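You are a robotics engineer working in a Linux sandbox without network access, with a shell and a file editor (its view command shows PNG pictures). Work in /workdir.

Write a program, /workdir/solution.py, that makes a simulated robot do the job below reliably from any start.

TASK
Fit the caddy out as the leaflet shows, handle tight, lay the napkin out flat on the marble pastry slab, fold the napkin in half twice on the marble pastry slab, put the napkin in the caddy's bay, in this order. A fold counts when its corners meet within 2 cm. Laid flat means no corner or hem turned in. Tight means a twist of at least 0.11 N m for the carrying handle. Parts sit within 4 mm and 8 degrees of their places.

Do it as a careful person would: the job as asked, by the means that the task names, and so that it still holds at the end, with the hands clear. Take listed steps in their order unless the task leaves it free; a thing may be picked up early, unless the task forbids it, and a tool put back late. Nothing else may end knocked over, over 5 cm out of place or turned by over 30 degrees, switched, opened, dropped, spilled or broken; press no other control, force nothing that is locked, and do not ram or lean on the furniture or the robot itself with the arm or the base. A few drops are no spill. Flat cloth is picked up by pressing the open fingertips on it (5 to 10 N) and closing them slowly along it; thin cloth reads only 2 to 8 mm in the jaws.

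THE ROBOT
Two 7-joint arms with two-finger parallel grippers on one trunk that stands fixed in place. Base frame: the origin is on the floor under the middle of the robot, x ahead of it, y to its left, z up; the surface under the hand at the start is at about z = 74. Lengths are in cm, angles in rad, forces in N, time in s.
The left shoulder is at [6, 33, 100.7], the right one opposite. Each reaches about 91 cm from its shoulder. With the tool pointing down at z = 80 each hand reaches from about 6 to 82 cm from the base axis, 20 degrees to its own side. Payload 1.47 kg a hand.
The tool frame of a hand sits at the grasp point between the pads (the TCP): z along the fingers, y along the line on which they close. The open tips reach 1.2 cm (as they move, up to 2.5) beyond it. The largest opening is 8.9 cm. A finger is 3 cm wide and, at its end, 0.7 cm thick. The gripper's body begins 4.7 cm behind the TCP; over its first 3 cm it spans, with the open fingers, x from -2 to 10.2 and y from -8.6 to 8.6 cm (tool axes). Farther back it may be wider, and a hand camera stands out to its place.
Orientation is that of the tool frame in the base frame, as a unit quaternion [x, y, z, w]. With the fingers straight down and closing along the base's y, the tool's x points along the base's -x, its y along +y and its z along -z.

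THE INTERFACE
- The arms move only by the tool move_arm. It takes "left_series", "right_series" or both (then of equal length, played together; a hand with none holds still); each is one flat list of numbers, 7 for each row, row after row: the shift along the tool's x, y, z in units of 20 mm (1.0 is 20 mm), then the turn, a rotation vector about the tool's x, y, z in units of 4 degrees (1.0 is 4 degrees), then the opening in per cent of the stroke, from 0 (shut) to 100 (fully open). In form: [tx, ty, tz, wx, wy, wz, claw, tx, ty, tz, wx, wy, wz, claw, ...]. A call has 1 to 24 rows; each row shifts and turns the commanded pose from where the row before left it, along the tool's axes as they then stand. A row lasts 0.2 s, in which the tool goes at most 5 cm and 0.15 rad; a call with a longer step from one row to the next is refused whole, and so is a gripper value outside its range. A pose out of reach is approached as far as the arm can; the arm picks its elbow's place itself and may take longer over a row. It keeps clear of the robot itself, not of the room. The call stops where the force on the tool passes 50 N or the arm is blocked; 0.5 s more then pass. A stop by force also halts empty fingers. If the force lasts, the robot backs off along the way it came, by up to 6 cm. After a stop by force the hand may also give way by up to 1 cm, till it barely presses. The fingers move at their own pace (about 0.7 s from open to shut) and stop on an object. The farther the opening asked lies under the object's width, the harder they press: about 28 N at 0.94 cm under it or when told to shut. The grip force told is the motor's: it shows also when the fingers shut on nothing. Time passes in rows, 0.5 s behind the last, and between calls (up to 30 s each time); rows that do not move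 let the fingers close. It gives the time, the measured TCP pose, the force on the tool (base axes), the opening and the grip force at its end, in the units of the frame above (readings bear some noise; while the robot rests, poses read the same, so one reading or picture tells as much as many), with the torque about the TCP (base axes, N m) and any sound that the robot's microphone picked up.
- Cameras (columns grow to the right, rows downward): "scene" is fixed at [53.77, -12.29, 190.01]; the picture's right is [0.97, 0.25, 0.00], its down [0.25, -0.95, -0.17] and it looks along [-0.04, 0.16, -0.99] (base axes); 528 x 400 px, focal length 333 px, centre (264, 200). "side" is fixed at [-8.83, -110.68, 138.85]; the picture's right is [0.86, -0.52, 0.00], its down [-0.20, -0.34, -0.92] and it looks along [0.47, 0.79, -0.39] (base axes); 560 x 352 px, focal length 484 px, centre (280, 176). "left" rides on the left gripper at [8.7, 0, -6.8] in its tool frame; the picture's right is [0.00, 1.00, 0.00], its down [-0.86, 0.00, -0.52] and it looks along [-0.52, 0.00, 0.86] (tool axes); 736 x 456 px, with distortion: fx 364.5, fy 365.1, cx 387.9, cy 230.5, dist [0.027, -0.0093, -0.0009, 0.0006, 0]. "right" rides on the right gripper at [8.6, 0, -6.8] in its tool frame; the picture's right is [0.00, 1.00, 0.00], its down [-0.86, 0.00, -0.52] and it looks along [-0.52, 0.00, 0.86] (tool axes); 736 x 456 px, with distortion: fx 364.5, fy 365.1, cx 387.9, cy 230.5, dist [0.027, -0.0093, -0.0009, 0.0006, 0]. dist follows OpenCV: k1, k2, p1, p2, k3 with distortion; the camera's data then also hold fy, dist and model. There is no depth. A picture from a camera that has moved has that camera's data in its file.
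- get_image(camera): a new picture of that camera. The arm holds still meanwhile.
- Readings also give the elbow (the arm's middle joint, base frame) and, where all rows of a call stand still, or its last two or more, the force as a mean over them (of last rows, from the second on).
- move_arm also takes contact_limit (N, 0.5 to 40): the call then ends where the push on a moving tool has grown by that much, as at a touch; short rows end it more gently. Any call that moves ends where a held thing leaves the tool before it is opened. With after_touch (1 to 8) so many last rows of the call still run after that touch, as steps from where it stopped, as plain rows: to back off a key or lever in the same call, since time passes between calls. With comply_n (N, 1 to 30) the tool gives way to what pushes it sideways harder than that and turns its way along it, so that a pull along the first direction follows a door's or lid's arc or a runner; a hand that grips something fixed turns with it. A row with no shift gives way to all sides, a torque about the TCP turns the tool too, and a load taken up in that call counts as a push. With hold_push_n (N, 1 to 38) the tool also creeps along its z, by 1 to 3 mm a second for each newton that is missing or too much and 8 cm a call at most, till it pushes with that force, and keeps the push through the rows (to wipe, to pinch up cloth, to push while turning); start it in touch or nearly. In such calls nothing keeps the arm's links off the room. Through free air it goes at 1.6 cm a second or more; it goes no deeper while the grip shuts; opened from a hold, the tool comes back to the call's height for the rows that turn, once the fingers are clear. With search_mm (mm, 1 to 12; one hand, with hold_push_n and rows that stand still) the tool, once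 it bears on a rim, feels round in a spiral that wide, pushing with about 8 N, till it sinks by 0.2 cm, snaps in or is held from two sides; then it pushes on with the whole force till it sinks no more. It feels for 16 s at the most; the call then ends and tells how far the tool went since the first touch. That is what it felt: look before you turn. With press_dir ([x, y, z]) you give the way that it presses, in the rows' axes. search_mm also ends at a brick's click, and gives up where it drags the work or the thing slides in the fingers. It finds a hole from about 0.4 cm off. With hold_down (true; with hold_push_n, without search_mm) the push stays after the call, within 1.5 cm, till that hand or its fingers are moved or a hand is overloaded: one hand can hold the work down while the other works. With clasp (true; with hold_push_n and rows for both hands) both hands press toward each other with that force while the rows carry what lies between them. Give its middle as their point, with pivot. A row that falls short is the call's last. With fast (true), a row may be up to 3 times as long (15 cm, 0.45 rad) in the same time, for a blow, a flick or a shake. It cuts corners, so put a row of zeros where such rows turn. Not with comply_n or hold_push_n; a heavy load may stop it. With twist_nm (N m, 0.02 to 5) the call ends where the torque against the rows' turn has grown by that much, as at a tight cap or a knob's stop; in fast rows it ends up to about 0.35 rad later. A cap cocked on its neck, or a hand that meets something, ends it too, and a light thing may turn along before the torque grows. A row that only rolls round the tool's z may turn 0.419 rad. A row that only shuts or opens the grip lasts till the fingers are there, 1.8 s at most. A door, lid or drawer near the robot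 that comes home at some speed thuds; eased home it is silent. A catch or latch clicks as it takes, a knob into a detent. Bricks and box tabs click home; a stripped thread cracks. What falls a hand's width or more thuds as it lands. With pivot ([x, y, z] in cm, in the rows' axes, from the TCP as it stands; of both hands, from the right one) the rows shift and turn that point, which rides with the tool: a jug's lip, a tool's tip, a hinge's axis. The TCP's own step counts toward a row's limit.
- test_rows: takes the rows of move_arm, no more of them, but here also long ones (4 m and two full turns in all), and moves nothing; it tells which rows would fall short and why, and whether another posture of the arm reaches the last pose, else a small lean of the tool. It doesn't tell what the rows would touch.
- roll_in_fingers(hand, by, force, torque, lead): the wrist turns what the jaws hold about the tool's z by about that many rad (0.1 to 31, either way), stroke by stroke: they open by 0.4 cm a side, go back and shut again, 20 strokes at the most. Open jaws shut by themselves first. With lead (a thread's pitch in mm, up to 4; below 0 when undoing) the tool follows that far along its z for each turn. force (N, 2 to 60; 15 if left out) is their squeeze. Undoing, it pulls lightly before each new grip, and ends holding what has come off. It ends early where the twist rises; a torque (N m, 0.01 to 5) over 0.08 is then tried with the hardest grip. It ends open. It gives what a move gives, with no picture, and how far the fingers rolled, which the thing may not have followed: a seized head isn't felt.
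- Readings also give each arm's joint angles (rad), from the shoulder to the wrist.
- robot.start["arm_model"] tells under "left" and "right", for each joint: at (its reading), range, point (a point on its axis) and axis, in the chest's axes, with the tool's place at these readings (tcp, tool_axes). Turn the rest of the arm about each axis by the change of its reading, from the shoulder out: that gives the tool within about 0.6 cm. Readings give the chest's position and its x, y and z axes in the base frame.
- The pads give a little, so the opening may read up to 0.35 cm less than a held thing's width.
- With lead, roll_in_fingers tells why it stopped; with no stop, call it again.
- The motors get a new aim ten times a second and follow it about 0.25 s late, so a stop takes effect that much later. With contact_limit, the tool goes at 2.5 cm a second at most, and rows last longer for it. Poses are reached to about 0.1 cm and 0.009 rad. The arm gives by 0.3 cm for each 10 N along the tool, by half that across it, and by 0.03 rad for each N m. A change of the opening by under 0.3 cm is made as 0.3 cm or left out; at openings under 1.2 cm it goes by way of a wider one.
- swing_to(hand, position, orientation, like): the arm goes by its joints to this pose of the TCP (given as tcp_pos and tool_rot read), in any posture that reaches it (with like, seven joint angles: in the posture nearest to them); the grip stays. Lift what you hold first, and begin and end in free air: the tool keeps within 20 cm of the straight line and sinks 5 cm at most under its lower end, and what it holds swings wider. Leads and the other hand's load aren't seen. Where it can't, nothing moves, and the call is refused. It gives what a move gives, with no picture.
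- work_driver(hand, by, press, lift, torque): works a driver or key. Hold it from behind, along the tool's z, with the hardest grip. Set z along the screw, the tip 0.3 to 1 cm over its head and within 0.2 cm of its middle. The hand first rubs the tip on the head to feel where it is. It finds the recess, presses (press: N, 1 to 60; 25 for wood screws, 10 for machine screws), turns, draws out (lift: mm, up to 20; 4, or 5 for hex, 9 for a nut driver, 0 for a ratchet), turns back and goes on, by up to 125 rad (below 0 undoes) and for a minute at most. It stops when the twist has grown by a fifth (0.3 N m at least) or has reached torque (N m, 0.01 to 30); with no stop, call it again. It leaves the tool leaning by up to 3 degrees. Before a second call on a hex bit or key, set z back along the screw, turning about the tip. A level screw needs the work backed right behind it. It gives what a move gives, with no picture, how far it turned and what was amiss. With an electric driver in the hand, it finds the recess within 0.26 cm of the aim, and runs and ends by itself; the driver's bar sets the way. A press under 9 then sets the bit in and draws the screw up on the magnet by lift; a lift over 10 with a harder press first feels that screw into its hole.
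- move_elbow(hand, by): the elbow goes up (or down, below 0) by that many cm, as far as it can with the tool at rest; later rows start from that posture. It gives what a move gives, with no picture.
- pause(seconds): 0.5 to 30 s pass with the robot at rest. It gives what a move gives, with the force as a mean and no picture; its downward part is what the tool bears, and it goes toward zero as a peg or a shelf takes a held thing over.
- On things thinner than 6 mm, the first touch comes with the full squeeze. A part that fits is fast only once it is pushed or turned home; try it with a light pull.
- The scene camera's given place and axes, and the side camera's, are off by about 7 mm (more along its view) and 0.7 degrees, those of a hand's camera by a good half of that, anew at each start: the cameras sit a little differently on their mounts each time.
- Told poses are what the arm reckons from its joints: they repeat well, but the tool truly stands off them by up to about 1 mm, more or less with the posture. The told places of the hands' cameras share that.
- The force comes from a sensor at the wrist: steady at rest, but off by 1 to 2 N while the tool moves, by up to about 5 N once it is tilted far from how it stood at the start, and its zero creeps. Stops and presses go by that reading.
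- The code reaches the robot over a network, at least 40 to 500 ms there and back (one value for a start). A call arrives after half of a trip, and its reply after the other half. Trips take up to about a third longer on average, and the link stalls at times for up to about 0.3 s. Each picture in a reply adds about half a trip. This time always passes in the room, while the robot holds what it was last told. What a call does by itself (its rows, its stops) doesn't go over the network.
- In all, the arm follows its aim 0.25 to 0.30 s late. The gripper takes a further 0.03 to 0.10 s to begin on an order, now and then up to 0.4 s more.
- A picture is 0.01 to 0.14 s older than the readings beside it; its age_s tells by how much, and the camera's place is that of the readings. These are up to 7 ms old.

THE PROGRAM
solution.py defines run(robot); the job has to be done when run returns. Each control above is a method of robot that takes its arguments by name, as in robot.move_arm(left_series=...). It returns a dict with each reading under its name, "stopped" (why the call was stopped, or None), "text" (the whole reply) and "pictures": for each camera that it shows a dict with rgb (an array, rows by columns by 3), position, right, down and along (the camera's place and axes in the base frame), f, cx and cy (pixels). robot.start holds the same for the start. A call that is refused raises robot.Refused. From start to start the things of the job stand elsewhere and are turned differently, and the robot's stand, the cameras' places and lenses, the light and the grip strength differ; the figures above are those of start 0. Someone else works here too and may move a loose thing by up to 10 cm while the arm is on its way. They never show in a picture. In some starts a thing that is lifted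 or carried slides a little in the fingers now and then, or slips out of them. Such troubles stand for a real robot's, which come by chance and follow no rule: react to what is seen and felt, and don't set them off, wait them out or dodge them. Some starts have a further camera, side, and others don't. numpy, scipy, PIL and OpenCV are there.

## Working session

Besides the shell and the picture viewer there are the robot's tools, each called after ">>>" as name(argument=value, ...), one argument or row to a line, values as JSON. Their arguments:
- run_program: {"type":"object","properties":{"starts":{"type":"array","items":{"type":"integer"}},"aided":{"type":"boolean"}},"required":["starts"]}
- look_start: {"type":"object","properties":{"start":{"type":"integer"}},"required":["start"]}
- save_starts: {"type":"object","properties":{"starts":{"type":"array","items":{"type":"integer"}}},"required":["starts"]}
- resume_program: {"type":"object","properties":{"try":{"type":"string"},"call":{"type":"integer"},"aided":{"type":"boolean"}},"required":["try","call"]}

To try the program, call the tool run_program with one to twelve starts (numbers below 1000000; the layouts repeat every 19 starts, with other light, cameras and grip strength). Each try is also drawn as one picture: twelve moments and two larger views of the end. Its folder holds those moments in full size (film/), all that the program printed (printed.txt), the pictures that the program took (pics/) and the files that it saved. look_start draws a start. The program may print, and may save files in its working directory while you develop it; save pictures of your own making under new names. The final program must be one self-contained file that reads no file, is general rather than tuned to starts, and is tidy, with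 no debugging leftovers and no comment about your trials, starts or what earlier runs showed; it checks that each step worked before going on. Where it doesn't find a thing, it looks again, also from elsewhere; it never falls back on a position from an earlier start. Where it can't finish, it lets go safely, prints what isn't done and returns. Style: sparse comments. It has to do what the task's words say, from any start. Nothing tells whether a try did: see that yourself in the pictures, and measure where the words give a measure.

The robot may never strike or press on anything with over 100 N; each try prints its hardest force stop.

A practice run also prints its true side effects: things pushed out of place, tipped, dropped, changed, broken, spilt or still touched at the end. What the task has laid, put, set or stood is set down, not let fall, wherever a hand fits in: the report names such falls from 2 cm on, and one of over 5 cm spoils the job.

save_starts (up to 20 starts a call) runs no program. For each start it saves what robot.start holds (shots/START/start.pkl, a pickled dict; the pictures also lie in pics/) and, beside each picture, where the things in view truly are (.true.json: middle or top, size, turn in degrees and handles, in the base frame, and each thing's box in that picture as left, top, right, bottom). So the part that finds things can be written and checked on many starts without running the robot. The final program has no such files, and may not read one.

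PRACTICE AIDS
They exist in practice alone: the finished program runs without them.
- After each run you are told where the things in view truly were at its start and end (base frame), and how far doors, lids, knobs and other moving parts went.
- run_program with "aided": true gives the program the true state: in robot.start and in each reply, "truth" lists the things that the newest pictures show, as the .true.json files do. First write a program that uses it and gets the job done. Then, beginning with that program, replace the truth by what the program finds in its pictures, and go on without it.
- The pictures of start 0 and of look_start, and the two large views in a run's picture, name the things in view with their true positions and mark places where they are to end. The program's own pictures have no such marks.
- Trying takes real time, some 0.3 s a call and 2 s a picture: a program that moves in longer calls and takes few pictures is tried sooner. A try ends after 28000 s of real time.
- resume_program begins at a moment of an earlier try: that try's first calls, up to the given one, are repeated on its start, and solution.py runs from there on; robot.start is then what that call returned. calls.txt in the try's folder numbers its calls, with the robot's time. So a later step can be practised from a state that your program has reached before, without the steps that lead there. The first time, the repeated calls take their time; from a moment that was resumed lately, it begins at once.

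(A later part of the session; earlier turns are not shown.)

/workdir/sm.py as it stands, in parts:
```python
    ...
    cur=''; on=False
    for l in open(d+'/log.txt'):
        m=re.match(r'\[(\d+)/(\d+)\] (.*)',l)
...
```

>>> run_program(
  starts=[193,194,195,196,197,200,201,202,203,204,206,224],
  aided=true,
)

```text
start 193: the program ran to its end; ended at 458 s after 224 calls; force stops 0; side effects: none; picture: runs/066_start193/film.png
truly, at the start (base frame, cm): table caddy middle [44.6, 7.5, 75.9], turned -173.0 degrees; salt shaker middle [35.9, 26.7, 78.3], turned -89.0 degrees; pepper shaker middle [37.4, 34.9, 78.3], turned -154.0 degrees; toothpick holder middle [43.4, 26.8, 78.1], turned -89.0 degrees; mustard pot middle [46.6, 35.6, 77.1], turned -142.0 degrees; mustard pot lid middle [51.4, 27.4, 76.3], turned -89.0 degrees; carrying handle middle [57.3, 33.7, 81.1], turned -89.0 degrees; napkin middle [66.4, -34.7, 75.9], its own corners [[65.9, -43.1, 74.1], [58.6, -34.5, 74.2], [72.8, -24.7, 74.1], [80.9, -35.9, 74.1]], 26% lying open; marble pastry slab top [54.5, -29.5, 74.0], turned 90.0 degrees; caddy's bay top [44.2, 10.4, 75.6], turned -173.0 degrees; small maple board middle [47.1, 16.4, 74.5], turned -89.0 degrees; handle block middle [57.3, 33.7, 75.8], turned -89.0 degrees
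truly, at the end (base frame, cm): table caddy middle [44.6, 7.6, 75.9], turned -173.0 degrees; salt shaker middle [35.9, 26.7, 78.3], turned -89.0 degrees; pepper shaker middle [37.4, 35.0, 78.3], turned -154.0 degrees; toothpick holder middle [43.4, 26.8, 78.1], turned -89.0 degrees; mustard pot middle [46.6, 35.6, 77.1], turned -142.0 degrees; mustard pot lid middle [51.4, 27.4, 76.3], turned -89.0 degrees; carrying handle middle [57.3, 33.7, 81.1], turned -89.0 degrees; napkin middle [45.9, 10.7, 76.0], its own corners [[37.9, 2.6, 75.7], [38.0, 2.5, 75.8], [38.6, 2.5, 75.7], [38.5, 3.3, 75.7]], 27% lying open; marble pastry slab top [54.5, -29.5, 74.0], turned 90.0 degrees; caddy's bay top [44.2, 10.4, 75.6], turned -173.0 degrees; small maple board middle [47.1, 16.4, 74.5], turned -89.0 degrees; handle block middle [57.3, 33.7, 75.8], turned -89.0 degrees; caddy leaflet middle [83.5, 3.3, 87.3], turned -93.0 degrees

start 194: the program ran to its end; ended at 447 s after 238 calls; force stops 0; side effects: none; picture: runs/066_start194/film.png
truly, at the start (base frame, cm): table caddy middle [51.3, 6.5, 75.9], turned 1.0 degrees; salt shaker middle [36.4, 23.4, 78.3], turned 92.0 degrees; pepper shaker middle [34.2, 33.6, 78.3], turned 35.0 degrees; toothpick holder middle [48.7, 25.4, 78.1], turned 178.0 degrees; mustard pot middle [46.4, 34.9, 77.1], turned -83.0 degrees; mustard pot lid middle [59.8, 28.1, 76.3], turned 64.0 degrees; carrying handle middle [58.9, 36.2, 81.1], turned -83.0 degrees; napkin middle [68.9, -39.2, 75.9], its own corners [[66.8, -46.8, 74.1], [61.5, -36.4, 74.1], [77.5, -31.9, 74.1], [82.6, -45.1, 74.1]], 27% lying open; marble pastry slab top [54.5, -29.5, 74.0], turned 90.0 degrees; caddy's bay top [51.4, 3.6,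 75.6], turned 1.0 degrees; small maple board middle [50.6, 17.8, 74.5], turned -83.0 degrees; handle block middle [58.9, 36.2, 75.8], turned -83.0 degrees; caddy leaflet middle [80.9, 13.2, 87.3], turned -88.0 degrees
truly, at the end (base frame, cm): table caddy middle [51.3, 6.5, 75.9], turned 1.0 degrees; salt shaker middle [36.4, 23.4, 78.3], turned 92.0 degrees; pepper shaker middle [34.2, 33.6, 78.3], turned 35.0 degrees; toothpick holder middle [48.7, 25.4, 78.1], turned 178.0 degrees; mustard pot middle [46.4, 34.9, 77.1], turned -83.0 degrees; mustard pot lid middle [59.8, 28.1, 76.3], turned 64.0 degrees; carrying handle middle [58.9, 36.2, 81.1], turned -83.0 degrees; napkin middle [53.0, 4.0, 76.2], its own corners [[45.0, -4.4, 75.7], [45.0, -4.4, 76.6], [45.5, -2.6, 75.7], [45.4, -2.1, 75.7]], 25% lying open; marble pastry slab top [54.5, -29.5, 74.0], turned 90.0 degrees; caddy's bay top [51.4, 3.6, 75.6], turned 1.0 degrees; small maple board middle [50.7, 17.8, 74.5], turned -83.0 degrees; caddy leaflet middle [80.9, 13.2, 87.3], turned -88.0 degrees; handle block middle [58.9, 36.2, 75.8], turned -83.0 degrees

start 195: the program ran to its end; ended at 471 s after 259 calls; force stops 0; side effects: none; picture: runs/066_start195/film.png
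truly, at the start (base frame, cm): table caddy middle [55.6, 19.9, 75.9], turned -91.0 degrees; salt shaker middle [42.5, 36.0, 78.3], turned -90.0 degrees; pepper shaker middle [45.7, 41.5, 78.3], turned 80.0 degrees; toothpick holder middle [50.0, 36.0, 78.1], turned -90.0 degrees; mustard pot middle [57.2, 44.9, 77.1], turned -38.0 degrees; mustard pot lid middle [58.0, 36.5, 76.3], turned -90.0 degrees; carrying handle middle [64.0, 42.7, 81.1], turned -90.0 degrees; napkin middle [74.3, -15.8, 75.9], its own corners [[73.8, -24.8, 74.1], [66.3, -15.8, 74.1], [81.8, -6.1, 74.1], [89.2, -18.3, 74.1]], 30% lying open; marble pastry slab top [59.5, -19.5, 74.0], turned 90.0 degrees; caddy's bay top [52.7, 19.9, 75.6], turned -91.0 degrees
truly, at the end (base frame, cm): table caddy middle [55.6, 19.9, 75.9], turned -91.0 degrees; salt shaker middle [42.5, 36.0, 78.3], turned -90.0 degrees; pepper shaker middle [45.7, 41.5, 78.3], turned 80.0 degrees; toothpick holder middle [50.0, 36.0, 78.1], turned -90.0 degrees; mustard pot middle [57.2, 44.9, 77.1], turned -37.0 degrees; mustard pot lid middle [58.0, 36.5, 76.3], turned -90.0 degrees; carrying handle middle [64.0, 42.7, 81.1], turned -90.0 degrees; napkin middle [53.2, 21.5, 75.9], its own corners [[45.9, 12.7, 75.8], [46.0, 13.4, 75.7], [45.8, 12.9, 76.5], [46.1, 12.8, 76.4]], 26% lying open; marble pastry slab top [59.5, -19.5, 74.0], turned 90.0 degrees; caddy's bay top [52.7, 20.0, 75.6], turned -91.0 degrees; small maple board middle [53.5, 25.5, 74.5], turned -90.0 degrees; handle block middle [64.0, 42.7, 75.8], turned -90.0 degrees; caddy leaflet middle [89.8, 21.5, 87.3], turned -83.0 degrees

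start 196: the program ran to its end; ended at 514 s after 270 calls; force stops 0; side effects: none; picture: runs/066_start196/film.png
truly, at the start (base frame, cm): table caddy middle [39.5, 20.5, 75.9], turned -86.0 degrees; salt shaker middle [25.7, 38.1, 78.3], turned 51.0 degrees; pepper shaker middle [26.6, 52.4, 75.7], turned -176.0 degrees; toothpick holder middle [34.7, 38.2, 78.1], turned -86.0 degrees; mustard pot middle [38.2, 46.3, 77.1], turned -132.0 degrees; mustard pot lid middle [49.2, 38.1, 76.3], turned 11.0 degrees; carrying handle middle [48.2, 45.9, 81.1], turned -86.0 degrees; napkin middle [59.1, -28.3, 75.9], its own corners [[54.6, -34.2, 74.1], [52.8, -23.2, 74.2], [69.7, -22.3, 74.1], [70.1, -37.4, 74.1]], 26% lying open; marble pastry slab top [44.5, -19.5, 74.0], turned 90.0 degrees; caddy's bay top [36.6, 20.3, 75.6], turned -86.0 degrees; small maple board middle [39.0, 28.0, 74.5], turned -86.0 degrees; handle block middle [48.2, 45.9, 75.8], turned -86.0 degrees; caddy leaflet middle [70.1, 19.2, 87.3], turned -93.0 degrees
truly, at the end (base frame, cm): table caddy middle [39.5, 20.5, 75.9], turned -86.0 degrees; salt shaker middle [25.7, 38.1, 78.3], turned 51.0 degrees; pepper shaker middle [26.6, 52.4, 75.7], turned -176.0 degrees; toothpick holder middle [34.7, 38.2, 78.1], turned -86.0 degrees; mustard pot middle [38.2, 46.3, 77.1], turned -132.0 degrees; mustard pot lid middle [49.2, 38.1, 76.3], turned 11.0 degrees; carrying handle middle [48.2, 45.9, 81.1], turned -86.0 degrees; napkin middle [37.6, 21.6, 76.0], its own corners [[46.3, 14.5, 76.8], [46.2, 14.9, 76.6], [46.1, 14.4, 75.7], [46.7, 15.5, 75.7]], 26% lying open; marble pastry slab top [44.5, -19.5, 74.0], turned 90.0 degrees; caddy's bay top [36.6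, 20.3, 75.6], turned -86.0 degrees; small maple board middle [39.0, 28.0, 74.5], turned -86.0 degrees; caddy leaflet middle [70.1, 19.2, 87.3], turned -93.0 degrees; handle block middle [48.2, 45.9, 75.8], turned -86.0 degrees

start 197: the program ran to its end; ended at 624 s after 309 calls; force stops 0; side effects: none; picture: runs/066_start197/film.png
truly, at the start (base frame, cm): table caddy middle [47.2, 14.4, 75.9], turned -84.0 degrees; salt shaker middle [34.3, 31.0, 78.3], turned -84.0 degrees; pepper shaker middle [30.7, 39.8, 78.3], turned -6.0 degrees; toothpick holder middle [41.7, 31.9, 78.1], turned -84.0 degrees; mustard pot middle [39.7, 43.3, 76.8], turned -59.0 degrees; mustard pot lid middle [47.3, 32.2, 76.3], turned 81.0 degrees; carrying handle middle [54.9, 40.1, 81.1], turned -84.0 degrees; napkin middle [62.0, -26.4, 75.8], its own corners [[63.5, -34.2, 74.1], [54.9, -27.7, 74.2], [68.2, -15.9, 74.1], [76.1, -28.1, 74.1]], 28% lying open; marble pastry slab top [49.5, -24.5, 74.0], turned 90.0 degrees; caddy's bay top [44.4, 14.1, 75.6], turned -84.0 degrees; small maple board middle [46.4, 21.8, 74.5], turned -84.0 degrees; handle block middle [54.9, 40.1, 75.8], turned -84.0 degrees; caddy leaflet middle [78.4, 22.1, 87.3], turned -91.0 degrees
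truly, at the end (base frame, cm): table caddy middle [47.2, 14.4, 75.9], turned -84.0 degrees; salt shaker middle [34.3, 31.0, 78.3], turned -84.0 degrees; pepper shaker middle [30.7, 39.8, 78.3], turned -6.0 degrees; toothpick holder middle [41.7, 31.9, 78.1], turned -84.0 degrees; mustard pot middle [39.7, 43.3, 76.8], turned -59.0 degrees; mustard pot lid middle [47.3, 32.2, 76.3], turned 81.0 degrees; carrying handle middle [54.9, 40.1, 81.1], turned -84.0 degrees; napkin middle [46.6, -34.6, 74.2], its own corners [[54.0, -17.9, 74.5], [55.1, -49.8, 74.1], [54.5, -51.2, 73.1], [54.0, -18.0, 74.1]], 50% lying open; marble pastry slab top [49.5, -24.5, 74.0], turned 90.0 degrees; caddy's bay top [44.4, 14.1, 75.6], turned -84.0 degrees; handle block middle [54.9, 40.1, 75.8], turned -84.0 degrees; small maple board middle [46.4, 21.8, 74.5], turned -84.0 degrees

start 200: the program ran to its end; ended at 587 s after 270 calls; force stops 0; side effects: none; picture: runs/066_start200/film.png
truly, at the start (base frame, cm): table caddy middle [44.9, 5.1, 75.9], turned 20.0 degrees; salt shaker middle [31.3, 25.6, 78.3], turned -162.0 degrees; pepper shaker middle [57.3, 27.7, 78.3], turned -134.0 degrees; toothpick holder middle [41.1, 28.5, 78.1], turned -86.0 degrees; mustard pot middle [32.0, 35.7, 77.1], turned 109.0 degrees; mustard pot lid middle [49.0, 29.6, 76.3], turned -86.0 degrees; carrying handle middle [54.6, 36.3, 81.1], turned -86.0 degrees; napkin middle [57.7, -35.4, 76.2], its own corners [[54.6, -42.1, 74.1], [51.0, -31.8, 74.1], [68.0, -31.4, 74.1], [69.6, -43.5, 74.1]], 27% lying open; marble pastry slab top [49.5, -29.5, 74.0], turned 90.0 degrees; caddy's bay top [45.9, 2.3, 75.6], turned 20.0 degrees; small maple board middle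 [45.4, 18.3, 74.5], turned -86.0 degrees; handle block middle [54.6, 36.3, 75.8], turned -86.0 degrees; caddy leaflet middle [80.2, 7.3, 87.3], turned -104.0 degrees
truly, at the end (base frame, cm): table caddy middle [44.9, 5.1, 75.9], turned 20.0 degrees; salt shaker middle [31.3, 25.6, 78.3], turned -162.0 degrees; pepper shaker middle [57.3, 27.7, 78.3], turned -134.0 degrees; toothpick holder middle [41.1, 28.5, 78.1], turned -86.0 degrees; mustard pot middle [32.0, 35.7, 77.1], turned 109.0 degrees; mustard pot lid middle [49.0, 29.6, 76.3], turned -86.0 degrees; carrying handle middle [54.6, 36.3, 81.1], turned -86.0 degrees; napkin middle [63.5, -32.7, 75.1], its own corners [[73.8, -41.8, 74.1], [72.1, -41.1, 74.3], [55.5, -25.5, 74.1], [59.6, -32.2, 74.1]], 36% lying open; marble pastry slab top [49.5, -29.5, 74.0], turned 90.0 degrees; caddy's bay top [45.9, 2.3, 75.6], turned 20.0 degrees; handle block middle [54.6, 36.3, 75.8], turned -86.0 degrees; small maple board middle [45.4, 18.3, 74.5], turned -86.0 degrees

start 201: the program ran to its end; ended at 432 s after 236 calls; force stops 0; side effects: none; picture: runs/066_start201/film.png
truly, at the start (base frame, cm): table caddy middle [48.3, 10.1, 75.9], turned -94.0 degrees; salt shaker middle [35.5, 30.5, 78.3], turned -22.0 degrees; pepper shaker middle [40.8, 35.9, 78.3], turned -22.0 degrees; toothpick holder middle [46.0, 28.3, 78.1], turned -94.0 degrees; mustard pot middle [49.4, 36.4, 77.1], turned 69.0 degrees; mustard pot lid middle [54.0, 28.2, 76.3], turned -94.0 degrees; carrying handle middle [60.4, 34.0, 81.1], turned -94.0 degrees; napkin middle [64.8, -32.9, 76.1], its own corners [[60.6, -39.6, 74.1], [58.1, -28.6, 74.2], [75.2, -28.1, 74.1], [74.3, -43.3, 74.1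]], 26% lying open; marble pastry slab top [54.5, -29.5, 74.0], turned 90.0 degrees; caddy's bay top [45.4, 10.2, 75.6], turned -94.0 degrees; small maple board middle [48.8, 17.5, 74.5], turned -94.0 degrees; handle block middle [60.4, 34.0, 75.8], turned -94.0 degrees
truly, at the end (base frame, cm): table caddy middle [48.3, 10.1, 75.9], turned -94.0 degrees; salt shaker middle [35.5, 30.5, 78.3], turned -22.0 degrees; pepper shaker middle [40.8, 35.9, 78.3], turned -22.0 degrees; toothpick holder middle [46.0, 28.3, 78.1], turned -94.0 degrees; mustard pot middle [49.4, 36.4, 77.1], turned 69.0 degrees; mustard pot lid middle [54.0, 28.2, 76.3], turned -94.0 degrees; carrying handle middle [60.4, 34.0, 81.1], turned -94.0 degrees; napkin middle [46.3, 11.0, 76.2], its own corners [[36.6, 4.7, 75.7], [39.2, 3.4, 75.8], [38.8, 3.7, 75.8], [37.2, 3.6, 76.0]], 26% lying open; marble pastry slab top [54.5, -29.5, 74.0], turned 90.0 degrees; caddy's bay top [45.4, 10.3, 75.6], turned -94.0 degrees; small maple board middle [48.8, 17.5, 74.5], turned -94.0 degrees; handle block middle [60.4, 34.0, 75.8], turned -94.0 degrees; caddy leaflet middle [82.3, 6.8, 87.3], turned -102.0 degrees

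start 202: the program ran to its end; ended at 526 s after 248 calls; force stops 0; side effects: none; picture: runs/066_start202/film.png
truly, at the start (base frame, cm): table caddy middle [40.6, 22.9, 75.9], turned -80.0 degrees; salt shaker middle [41.0, 47.6, 78.3], turned 129.0 degrees; pepper shaker middle [24.9, 47.6, 78.3], turned -71.0 degrees; toothpick holder middle [35.7, 40.3, 78.1], turned 139.0 degrees; mustard pot middle [34.4, 47.2, 77.1], turned -80.0 degrees; mustard pot lid middle [41.9, 41.9, 76.3], turned -80.0 degrees; carrying handle middle [46.8, 49.0, 81.1], turned -80.0 degrees; napkin middle [61.8, -22.0, 75.9], its own corners [[59.6, -29.9, 74.1], [53.8, -21.3, 74.1], [71.2, -15.5, 74.1], [76.1, -23.8, 74.1]], 26% lying open; marble pastry slab top [44.5, -14.5, 74.0], turned 90.0 degrees; caddy's bay top [37.7, 22.4, 75.6], turned -80.0 degrees; small maple board middle [39.3, 30.3, 74.5], turned -80.0 degrees; handle block middle [46.8, 49.0, 75.8], turned -80.0 degrees
truly, at the end (base frame, cm): table caddy middle [40.6, 22.9, 75.9], turned -80.0 degrees; salt shaker middle [41.0, 47.6, 78.3], turned 129.0 degrees; pepper shaker middle [24.9, 47.6, 78.3], turned -71.0 degrees; toothpick holder middle [35.7, 40.3, 78.1], turned 139.0 degrees; mustard pot middle [34.4, 47.2, 77.1], turned -80.0 degrees; mustard pot lid middle [41.9, 41.9, 76.3], turned -80.0 degrees; carrying handle middle [46.8, 49.0, 81.1], turned -80.0 degrees; napkin middle [38.0, 24.0, 75.9], its own corners [[33.0, 13.8, 76.0], [32.4, 14.9, 75.7], [32.3, 14.3, 75.7], [33.0, 14.2, 75.9]], 26% lying open; marble pastry slab top [44.5, -14.5, 74.0], turned 90.0 degrees; caddy's bay top [37.8, 22.4, 75.6], turned -80.0 degrees; small maple board middle [39.3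, 30.3, 74.5], turned -80.0 degrees; handle block middle [46.8, 49.0, 75.8], turned -80.0 degrees; caddy leaflet middle [74.6, 29.6, 87.3], turned -76.0 degrees

start 203: the program ran to its end; ended at 524 s after 241 calls; force stops 0; side effects: none; picture: runs/066_start203/film.png
truly, at the start (base frame, cm): table caddy middle [38.2, 18.2, 75.9], turned -92.0 degrees; salt shaker middle [27.1, 38.0, 78.3], turned -102.0 degrees; pepper shaker middle [29.9, 45.7, 78.3], turned -101.0 degrees; toothpick holder middle [34.4, 34.3, 78.1], turned -14.0 degrees; mustard pot middle [42.8, 45.9, 77.1], turned -163.0 degrees; mustard pot lid middle [43.1, 36.6, 76.3], turned -92.0 degrees; carrying handle middle [49.3, 42.7, 81.1], turned -92.0 degrees; napkin middle [59.8, -32.1, 75.9], its own corners [[57.9, -40.1, 74.1], [50.7, -32.3, 74.1], [65.8, -21.3, 74.1], [75.0, -34.1, 74.1]], 28% lying open; marble pastry slab top [44.5, -19.5, 74.0], turned 90.0 degrees; caddy's bay top [35.3, 18.3, 75.6], turned -92.0 degrees; handle block middle [49.3, 42.7, 75.8], turned -92.0 degrees; caddy leaflet middle [71.5, 14.4, 87.3], turned -92.0 degrees
truly, at the end (base frame, cm): table caddy middle [38.2, 18.2, 75.9], turned -92.0 degrees; salt shaker middle [27.1, 38.0, 78.3], turned -102.0 degrees; pepper shaker middle [29.9, 45.7, 78.3], turned -101.0 degrees; toothpick holder middle [34.4, 34.3, 78.1], turned -14.0 degrees; mustard pot middle [42.8, 45.9, 77.1], turned -163.0 degrees; mustard pot lid middle [43.1, 36.6, 76.3], turned -92.0 degrees; carrying handle middle [49.3, 42.7, 81.1], turned -92.0 degrees; napkin middle [42.2, -26.1, 74.2], its own corners [[58.0, -38.7, 74.3], [57.7, -12.8, 74.1], [26.3, -8.8, 74.1], [25.1, -38.6, 75.9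]], 89% lying open; marble pastry slab top [44.5, -19.5, 74.0], turned 90.0 degrees; caddy's bay top [35.3, 18.3, 75.6], turned -92.0 degrees; handle block middle [49.3, 42.7, 75.8], turned -92.0 degrees; small maple board middle [38.4, 25.7, 74.5], turned -92.0 degrees

start 204: the program ran to its end; ended at 734 s after 342 calls; force stops 0; side effects: none; picture: runs/066_start204/film.png
truly, at the start (base frame, cm): table caddy middle [38.6, 19.2, 75.9], turned 13.0 degrees; salt shaker middle [38.2, 49.7, 78.3], turned 101.0 degrees; pepper shaker middle [24.3, 47.6, 78.3], turned 57.0 degrees; toothpick holder middle [50.0, 40.3, 78.1], turned 29.0 degrees; mustard pot middle [31.2, 48.4, 77.1], turned -142.0 degrees; mustard pot lid middle [43.0, 41.5, 76.3], turned -90.0 degrees; carrying handle middle [49.0, 47.7, 81.1], turned -90.0 degrees; napkin middle [55.6, -21.2, 76.0], its own corners [[53.0, -27.9, 74.1], [48.3, -19.3, 74.1], [66.1, -17.5, 74.1], [64.4, -31.9, 74.1]], 28% lying open; marble pastry slab top [44.5, -14.5, 74.0], turned 90.0 degrees; caddy's bay top [39.3, 16.4, 75.6], turned 13.0 degrees; small maple board middle [38.5, 30.5, 74.5], turned -90.0 degrees; caddy leaflet middle [67.1, 25.3, 87.3], turned -92.0 degrees; handle block middle [49.0, 47.7, 75.8], turned -90.0 degrees
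truly, at the end (base frame, cm): table caddy middle [38.6, 19.2, 75.9], turned 13.0 degrees; salt shaker middle [38.2, 49.7, 78.3], turned 101.0 degrees; pepper shaker middle [24.3, 47.6, 78.3], turned 57.0 degrees; toothpick holder middle [50.0, 40.3, 78.1], turned 29.0 degrees; mustard pot middle [31.2, 48.4, 77.1], turned -142.0 degrees; mustard pot lid middle [43.0, 41.5, 76.3], turned -90.0 degrees; carrying handle middle [49.0, 47.7, 81.1], turned -90.0 degrees; napkin middle [40.3, 17.5, 76.5], its own corners [[32.8, 11.1, 76.0], [33.1, 11.2, 77.6], [35.2, 7.1, 75.7], [33.7, 10.4, 75.7]], 25% lying open; marble pastry slab top [44.5, -14.5, 74.0], turned 90.0 degrees; caddy's bay top [39.3, 16.4, 75.6], turned 13.0 degrees; handle block middle [49.0, 47.7, 75.8], turned -90.0 degrees; small maple board middle [38.5, 30.5, 74.5], turned -90.0 degrees; caddy leaflet middle [67.1, 25.3, 87.3], turned -92.0 degrees

start 206: the program ran to its end; ended at 557 s after 245 calls; force stops 0; side effects: none; picture: runs/066_start206/film.png
truly, at the start (base frame, cm): table caddy middle [40.4, 9.4, 75.9], turned -81.0 degrees; salt shaker middle [40.2, 35.6, 78.3], turned -103.0 degrees; pepper shaker middle [24.0, 28.4, 78.3], turned -59.0 degrees; toothpick holder middle [34.1, 26.6, 78.1], turned -81.0 degrees; mustard pot middle [32.1, 35.7, 77.1], turned 132.0 degrees; mustard pot lid middle [40.1, 28.1, 76.3], turned 27.0 degrees; carrying handle middle [46.9, 35.5, 81.1], turned -81.0 degrees; napkin middle [60.4, -38.0, 75.9], its own corners [[58.6, -47.1, 74.1], [52.5, -35.7, 74.1], [67.3, -26.0, 74.1], [75.4, -39.7, 74.1]], 29% lying open; marble pastry slab top [44.5, -29.5, 74.0], turned 90.0 degrees; caddy's bay top [37.5, 9.0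, 75.6], turned -81.0 degrees; small maple board middle [39.2, 16.8, 74.5], turned -81.0 degrees; handle block middle [46.9, 35.5, 75.8], turned -81.0 degrees
truly, at the end (base frame, cm): table caddy middle [40.4, 9.4, 75.9], turned -81.0 degrees; salt shaker middle [40.2, 35.6, 78.3], turned -103.0 degrees; pepper shaker middle [24.0, 28.4, 78.3], turned -59.0 degrees; toothpick holder middle [34.1, 26.6, 78.1], turned -81.0 degrees; mustard pot middle [32.1, 35.7, 77.1], turned 132.0 degrees; mustard pot lid middle [40.1, 28.1, 76.3], turned 27.0 degrees; carrying handle middle [46.9, 35.5, 81.1], turned -81.0 degrees; napkin middle [36.7, -30.9, 74.2], its own corners [[48.9, -15.8, 74.1], [51.3, -47.6, 74.1], [25.0, -46.9, 74.3], [25.9, -14.3, 74.2]], 86% lying open; marble pastry slab top [44.5, -29.5, 74.0], turned 90.0 degrees; caddy's bay top [37.5, 9.0, 75.6], turned -81.0 degrees; handle block middle [46.9, 35.5, 75.8], turned -81.0 degrees; small maple board middle [39.2, 16.8, 74.5], turned -81.0 degrees

start 224: the program ran to its end; ended at 622 s after 291 calls; force stops 0; side effects: none; picture: runs/066_start224/film.png
truly, at the start (base frame, cm): table caddy middle [53.6, 9.4, 75.9], turned 94.0 degrees; salt shaker middle [47.3, 39.7, 78.3], turned -95.0 degrees; pepper shaker middle [66.3, 31.5, 78.3], turned 93.0 degrees; toothpick holder middle [53.0, 27.3, 78.1], turned 171.0 degrees; mustard pot middle [54.8, 40.1, 77.1], turned -77.0 degrees; mustard pot lid middle [58.0, 32.4, 76.3], turned -89.0 degrees; carrying handle middle [63.8, 38.7, 81.1], turned -89.0 degrees; napkin middle [72.0, -31.6, 76.1], its own corners [[70.2, -39.1, 74.1], [64.5, -30.6, 74.2], [80.4, -25.0, 74.1], [83.5, -37.1, 74.1]], 27% lying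 open; marble pastry slab top [59.5, -24.5, 74.0], turned 90.0 degrees; caddy's bay top [56.4, 9.6, 75.6], turned 94.0 degrees
truly, at the end (base frame, cm): table caddy middle [53.6, 9.4, 75.9], turned 94.0 degrees; salt shaker middle [47.3, 39.7, 78.3], turned -95.0 degrees; pepper shaker middle [66.3, 31.5, 78.3], turned 93.0 degrees; toothpick holder middle [53.0, 27.3, 78.1], turned 171.0 degrees; mustard pot middle [54.8, 40.1, 77.1], turned -77.0 degrees; mustard pot lid middle [58.0, 32.4, 76.3], turned -89.0 degrees; carrying handle middle [63.8, 38.7, 81.1], turned -89.0 degrees; napkin middle [47.0, -29.0, 75.2], its own corners [[60.1, -28.8, 75.1], [51.4, -37.2, 74.1], [42.6, -12.9, 74.1], [59.5, -24.8, 74.7]], 35% lying open; marble pastry slab top [59.5, -24.5, 74.0], turned 90.0 degrees; caddy's bay top [56.4, 9.6, 75.6], turned 94.0 degrees; handle block middle [63.8, 38.7, 75.8], turned -89.0 degrees; small maple board middle [53.8, 21.2, 74.5], turned -89.0 degrees
```

```bash
cd /workdir; python sm.py 066 | cut -c1-460; grep -H -E "GAP|FEEL|FELT|RELEASED [0-9]+ fold|Traceback" runs/066_start*/log.txt | sed 's/runs\/066_start//; s/\/log.txt//' | sed -E 's/([0-9]\.[0-9]{2})[0-9]+/\1/g; s/\[[0-9]+\/[0-9]+\]//; s/, /,/g' | grep -v "GAP" | cut -c1-200
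```

```text
193:  #10=26 turn+ #11=35 chord-[T21>27] #12=89d3.1 hem+ s2 #14=98d0.7 half+ F0.58 s2 #18=51 S1 G1.4/0.8 touch+ G1.2/1.2 NOPLAN slide+ #22=51 S1 fold- #24=27 S2 G1.1/1.4 touch+ slide+ #26=26 S2 stow+ #29=27 S2 G1.0/0.2 touch+
194:  #10=27 turn+ #11=31 chord-[T18>26] #12=84d4.5 hem+ s2 #13=97d1.2 s1 #14=98d0.6 half+ F0.28 s2 #18=50 S1 G0.7/0.8 touch+ G2.1/2.0 touch+ slide+ #22=49 S1 fold- #24=26 S2 G2.4/2.1 touch+ slide+ #26=25 S2 stow+ #29=25 S2 G2.7/0.8 touch+
195:  #10=30 turn+ #11=33 part+ #12=61 part- #13=92d5.1 hem+ s2 #15=98d0.6 half+ F0.43 s2 #19=50 S1 G1.1/0.8 touch+ G0.3/0.5 touch+ slide+ #23=50 S1 fold- #25=26 S2 G0.8/0.7 touch+ slide+ #27=26 S2 stow- #30=26 S2 G1.0/0.2 touch+
196:  #10=26 turn+ #11=28 chord+[T16>26] #12=39 turn+ #13=39 part- #14=74 hem- s2 #15=98d0.9 half+ F0.45 s2 #20=51 S1 G2.1/2.2 touch+ G0.8/0.5 touch+ slide+ #24=51 S1 fold- #26=27 S2 G1.7/0.5 touch+ slide+ #28=26 S2 stow- #31=26 S2 G1.6/0.4 touch+
197:  #10=28 turn+ #11=30 chord+[T16>18] #12=37 part+ #13=58 hem- s2 #14=95d1.1 s1 #15=95d0.9 half+x1 #16=86d3.4 s1 s1 s1 #17=88d3.3 s1 s1 s1 #18=89d3.3 hem- NOPLAN s1 s1 #19=89d3.6 s1 s1 s1 #20=95d0.9 half+ F0.49 s2 #24=50 S1 G1.9/0.7 touch+ G0.5/0.7 touch+ slide+ #28=50
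200:  #10=27 turn+ #11=29 chord+[F16>28] #13=60 turn+ #14=57 part- #15=49 part- #16=88d3.6 hem+ #17=86d3.9 s1 s1 s1 #19=96d1.9 hem- s2 #20=99d1.2 s1 #21=99d0.8 half+ F0.44 s2 #26=51 S1 G1.7/1.9 NOPLAN G0.3/0.5 touch+ #30=51 S1 NOPLAN tip+ #31=36
201:  #10=26 turn+ #11=27 chord-[T14>24] #12=77 hem- s2 #13=97d0.8 half+ F1.05 s2 #17=51 S1 G1.5/2.0 touch+ G1.6/2.3 touch+ slide+ #21=51 S1 fold- #23=26 S2 G2.1/1.9 touch+ slide+ #25=26 S2 stow- #28=26 S2 G2.8/0.3 touch+
202:  #10=26 turn+ #11=29 chord+[T17>20] #12=56 turn+ #13=54 hem+ #14=52 hem+ s2 #15=98d0.6 half+ F0.47 s2 #19=49 S1 G0.6/0.6 touch+ G0.4/0.5 touch+ slide+ #23=50 S1 fold- #25=26 S2 G0.7/0.5 touch+ slide+ #27=26 S2 stow- #30=26 S2 G1.9/2.3 touch+
203:  #10=28 turn+ #11=30 chord-[T18>23] #12=71 turn+ #13=58 part- #14=76 hem+ s2 #15=80 turn+ #16=59 hem+ s2 #17=79 turn+ #18=68 hem- s2 HALT #19=79 turn+ #20=58 hem+ s2 #21=89d3.2
204:  #10=28 chord+[T15>25] #12=37 chord-x0 #13=37 chord+[F28>29] #14=45 part+ #15=86d4.4 hem+ s2 #17=84d5.1 s1 s1 s1 #18=83d4.9 hem- s2 #20=97d1.3 s1 #21=97d0.8 half+ F1.34 s2 #25=50 S1 G1.3/5.1 NOPLAN G1.1/2.0 touch+ slide+ #29=51 S1 fold- #31=26 S2 G4.0/4.6 touch+ slide+ #33=25 S2 slide+ #36=25 S2 stow- #39=25
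206:  #10=29 turn+ #11=37 chord-[F23>29] #12=46 turn+ #13=46 chord-[T19>22] #14=57 part+ #15=76 hem+ s2 #16=76 turn+ #17=53 chord+[F25>29] #18=34 chord+[F25>28] #19=48 chord-[T21>27] #20=88d3.6 hem+ s2 #21=86d3.8
224:  #10=27 turn+ #11=33 chord-[T18>24] #12=75 hem+ s2 #13=95d1.8 s1 #15=96d1.1 hem- s2 #17=98d0.9 half+ F0.84 s2 #21=49 S1 G0.6/0.5 touch+ G0.1/0.8 touch+ slide+ #25=50 S1 slide+ #27=50 S1 fold- #29=26 S2 G1.0/0.6 touch+ slide+ #31=26 S2 stow-!!! #35=15 NOPLAN chord+[T12>15] #36=35
193: FEEL right 0.04 0.12 [-0.08,0.18] [0.18,0.08] 6.26 6.88
193: FELT 1 0.04 1.49 [[0.3,0.2,1.4],[0.1,-0.5,0.1]]
193: FELT 1 0.0 1.29 [[0.7,0.7,0.7],[-0.0,-0.1,0.1]]
193: RELEASED 23 fold -1 3.4 [[1.0,5.1,0.1],[1.8,4.5,0.3],[0.7,4.4,0.2],[1.7,5.0,0.1]]
193: FEEL right 0.05 0.21 [0.0,0.0] [0.41,-0.6] 6.83 7.19
193: FELT 2 0.05 1.12 [[-0.1,0.4,0.2],[1.0,0.5,0.2],[0.0,-0.0,0.1],[0.8,-0.1,0.1]]
193: FEEL right 0.04 0.21 [0.26,-0.11] [0.52,-0.23] 7.31 6.86
193: FELT 2 0.04 0.95 [[0.1,0.6,1.8],[0.0,0.7,1.7],[0.7,0.5,1.7],[0.6,1.3,1.7]]
194: FEEL right 0.06 0.1 [0.32,0.79] [0.0,0.0] 6.27 6.59
194: FELT 1 0.06 0.73 [[0.2,0.1,0.2],[0.4,-0.6,0.1]]
194: FEEL right 0.01 0.11 [-0.08,-0.18] [0.59,-0.67] 6.8 6.85
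194: FELT 1 0.01 2.12 [[2.1,-0.1,0.3],[0.0,0.1,0.1]]
194: RELEASED 23 fold -1 2.3 [[0.5,6.4,0.1],[1.6,5.0,1.8],[0.9,4.2,0.1],[1.5,5.8,0.1]]
194: FEEL right 0.05 0.19 [0.18,-0.08] [0.29,-0.34] 6.82 6.64
194: FELT 2 0.05 2.24 [[-0.2,0.6,1.5],[-0.0,0.5,0.1],[1.0,-0.1,0.1],[0.6,2.0,0.1]]
194: FEEL right -0.03 0.24 [0.19,0.08] [0.85,0.56] 6.84 7.23
194: FELT 2 -0.03 2.5 [[0.4,-0.4,2.6],[0.4,-0.4,1.7],[0.8,1.4,1.7],[0.7,1.9,1.7]]
195: FEEL right 0.06 0.08 [0.4,0.6] [0.18,0.08] 6.79 6.93
195: FELT 1 0.06 1.22 [[-0.3,0.2,0.1],[0.7,-0.5,0.1]]
195: FEEL right 0.07 0.06 [-0.08,-0.18] [-0.3,-0.74] 6.94 7.07
195: FELT 1 0.07 0.32 [[0.1,-0.0,0.2],[-0.2,0.1,0.2]]
195: RELEASED 24 fold -1 3.4 [[1.0,5.1,0.1],[1.5,4.6,0.5],[1.2,4.9,0.1],[1.2,5.3,0.7]]
195: FEEL right 0.08 0.15 [0.48,-0.41] [-0.21,0.52] 7.08 7.0
195: FELT 2 0.08 0.81 [[0.2,0.0,0.6],[-0.1,0.7,0.5],[0.4,0.2,0.1],[0.2,0.4,0.1]]
195: FEEL right 0.06 0.15 [-0.05,-0.44] [0.75,0.28] 6.96 7.4
195: FELT 2 0.06 0.96 [[0.5,0.4,2.5],[0.4,0.7,2.4],[0.3,0.5,1.8],[1.0,0.7,1.7]]
196: FEEL right 0.03 0.12 [-0.26,-0.1] [0.0,0.0] 6.95 6.81
196: FELT 1 0.03 1.22 [[0.6,-0.6,0.3],[-0.5,-0.1,0.1]]
196: FEEL left 0.06 0.07 [0.15,-0.37] [0.22,-0.56] 6.9 7.31
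196: FELT 1 0.06 0.81 [[-0.0,0.6,0.2],[0.0,-0.2,0.1]]
196: RELEASED 25 fold -1 2.3 [[1.1,-5.7,1.8],[1.4,-5.8,0.1],[1.6,-5.1,0.9],[0.7,-5.8,0.2]]
196: FEEL right 0.08 0.17 [-0.19,-0.07] [-0.19,-0.07] 7.16 6.8
196: FELT 2 0.08 1.63 [[0.3,0.0,1.7],[-0.2,0.6,0.8],[0.7,-0.0,0.2],[0.0,-0.1,0.1]]
196: FEEL left 0.08 0.15 [0.09,0.18] [-0.54,0.27] 7.0 7.28
196: FELT 2 0.08 1.54 [[0.1,0.2,2.8],[0.5,0.3,2.6],[0.0,0.4,1.7],[1.0,-0.3,1.7]]
197: FEEL right 0.05 0.1 [0.35,0.28] [-0.53,-0.2] 6.8 6.79
197: FELT 1 0.05 1.87 [[-0.7,1.3,0.4],[-0.1,-0.5,0.1]]
197: FEEL right 0.03 0.12 [-0.37,-0.15] [-0.37,-0.15] 6.88 7.09
197: FELT 1 0.03 0.42 [[0.1,-0.2,0.5],[0.0,-0.0,0.1]]
197:Traceback (most recent call last):
200: FELT 1 0.0 1.72 [[0.3,0.6,1.9],[-0.0,0.1,0.3]]
200: FEEL right 0.05 0.08 [-0.49,0.4] [0.3,-0.33] 7.06 7.05
200: FELT 1 0.05 0.47 [[-0.3,-0.1,0.3],[0.0,-0.4,0.1]]
200:Traceback (most recent call last):
201: FEEL right -0.01 0.11 [-0.42,0.47] [0.39,0.61] 6.94 6.96
201: FELT 1 -0.01 1.73 [[1.4,-0.4,0.8],[-0.2,-0.7,0.2]]
201: FEEL right -0.01 0.12 [0.37,-0.15] [0.29,-0.34] 7.38 6.89
201: FELT 1 -0.01 1.73 [[1.5,0.4,0.7],[-0.1,0.1,0.1]]
201: RELEASED 22 fold -1 3.4 [[0.9,5.3,0.1],[1.7,5.1,0.2],[0.6,3.8,0.2],[1.8,3.3,0.1]]
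201: FEEL right 0.01 0.23 [0.37,-0.15] [0.3,-0.33] 6.57 6.89
201: FELT 2 0.01 2.19 [[0.1,-0.0,0.2],[1.2,1.4,0.2],[1.0,-0.2,0.1],[0.0,1.8,0.1]]
201: FEEL right -0.01 0.22 [0.53,-0.2] [0.45,-0.02] 7.31 7.16
201: FELT 2 -0.01 2.91 [[0.6,-0.3,2.0],[0.7,1.3,1.8],[0.5,1.7,1.8],[1.7,-1.0,1.7]]
202: FEEL right 0.02 0.08 [-0.08,-0.18] [0.03,-0.45] 6.95 7.35
202: FELT 1 0.02 0.64 [[0.3,-0.0,0.2],[0.1,-0.6,0.1]]
202: FEEL right 0.05 0.07 [0.39,0.61] [0.53,-0.21] 6.52 6.95
202: FELT 1 0.05 0.41 [[0.2,0.1,0.1],[-0.2,-0.0,0.1]]
202: RELEASED 24 fold -1 2.3 [[1.2,5.7,0.1],[0.7,5.9,0.5],[0.7,5.5,0.2],[1.1,6.1,0.4]]
202: FEEL right 0.08 0.14 [0.07,-0.89] [0.63,-0.04] 7.11 7.21
202: FELT 2 0.08 0.75 [[0.4,0.3,0.5],[-0.0,-0.0,0.4],[0.4,0.6,0.2],[-0.1,0.4,0.1]]
202: FEEL right 0.07 0.17 [0.44,-0.09] [0.39,0.1] 7.08 6.89
202: FELT 2 0.07 1.29 [[0.1,0.5,2.0],[0.5,0.6,1.9],[0.8,-0.0,1.7],[1.3,0.2,1.7]]
203:Traceback (most recent call last):
204: FELT 1 0.0 1.3 [[2.8,2.1,0.9],[3.8,1.8,0.1]]
204: FEEL right 0.03 0.11 [0.18,-0.08] [-0.55,0.24] 6.56 7.04
204: FELT 1 0.03 1.06 [[0.5,0.1,0.3],[-0.4,-0.2,0.1]]
204: RELEASED 30 fold -1 2.3 [[1.0,-5.9,1.5],[0.1,-2.7,0.1],[0.8,-4.8,0.9],[0.4,-2.1,0.2]]
204: FEEL right 0.03 0.32 [0.0,0.0] [-0.07,0.19] 7.23 6.76
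204: FELT 2 0.03 5.03 [[-0.8,-2.8,0.9],[-0.6,2.3,0.4],[-0.8,-1.6,0.3],[-0.3,1.1,0.1]]
204:Traceback (most recent call last):
206:Traceback (most recent call last):
224: FEEL right 0.04 0.1 [-0.3,0.33] [-0.22,0.52] 7.49 6.63
224: FELT 1 0.04 0.73 [[-0.2,-0.2,0.1],[-0.4,0.5,0.1]]
224: FEEL right 0.02 0.12 [-0.18,-0.08] [0.26,-0.11] 7.1 7.38
224: FELT 1 0.02 0.14 [[-0.2,-0.2,0.1],[-0.1,-0.3,0.1]]
224: RELEASED 28 fold -1 2.3 [[1.6,-5.8,1.1],[1.4,-6.1,0.1],[1.3,-5.9,1.1],[1.5,-6.0,0.1]]
224: FEEL right 0.07 0.24 [-0.45,0.03] [-0.4,-0.6] 6.96 6.92
224: FELT 2 0.07 1.06 [[-0.2,0.2,1.1],[0.1,-0.1,1.0],[0.0,-0.2,0.1],[-0.2,-0.0,0.1]]
224:Traceback (most recent call last):
```

```bash
cd /workdir; wc -l src/*.py; cat build.sh c.sh f.sh; cat src/main.py
```

```text
   825 src/cloth_do.py
   439 src/cloth_do_044.py
   531 src/cloth_do_056.py
   578 src/cloth_do_058.py
   634 src/cloth_do_060.py
   701 src/cloth_do_061.py
   744 src/cloth_do_062.py
   788 src/cloth_do_063.py
   784 src/cloth_do_064.py
   257 src/cloth_see.py
   209 src/cloth_see_061.py
   257 src/cloth_see_063.py
   438 src/core.py
   437 src/core_062.py
   437 src/core_064.py
    34 src/dbg.py
    31 src/dbgc.py
    17 src/e1.py
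    32 src/exp1.py
    28 src/exp10.py
    38 src/exp11.py
    38 src/exp12.py
    48 src/exp13.py
    61 src/exp14.py
    32 src/exp15.py
    40 src/exp16.py
    16 src/exp2.py
    13 src/exp3.py
    47 src/exp4.py
     9 src/exp5.py
    21 src/exp6.py
    19 src/exp7.py
    34 src/exp8.py
    18 src/exp9.py
    17 src/main.py
   354 src/old_cloth_do.py
   465 src/parts_do.py
   434 src/parts_do_062.py
   461 src/parts_do_063.py
   236 src/parts_see.py
    14 src/res.py
   205 src/room.py
   187 src/room_062.py
   166 src/survey.py
    83 src/xl.py
   162 src/xlib.py
 11419 total
#!/bin/bash
cd /workdir; : > solution.py
for f in "$@"; do cat src/$f.py >> solution.py; printf '\n\n' >> solution.py; done
python3 - <<'P'
s=open('/workdir/solution.py').read().rstrip()+'\n'
open('/workdir/solution.py','w').write(s); compile(s,'solution.py','exec')
P
./build.sh core survey room parts_see parts_do cloth_see cloth_do dbg dbgc exp7 exp16
./build.sh core survey room parts_see parts_do cloth_see cloth_do main dbg dbgc exp14
# ---------------------------------------------------------------- the job

def run(robot):
    rig = Rig(robot)
    room = Room(rig)
    to_do = ["fit the caddy out", "lay out, fold and stow the napkin", "look the caddy over"]
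    try:
        slab, views = survey(rig, room)
        fitter = Fitter(rig, room, slab, views)
        for step in (fitter.fit_out, Napkin(rig, room, slab, fitter).do, fitter.fit_out):
            step()
            to_do.pop(0)
    except (Failed, Halted) as trouble:
        print(f"Stopped: {trouble}. Not done: {'; '.join(to_do)}.")
    for hand in HANDS:
        with suppress(Halted):
            room.park(hand)
```

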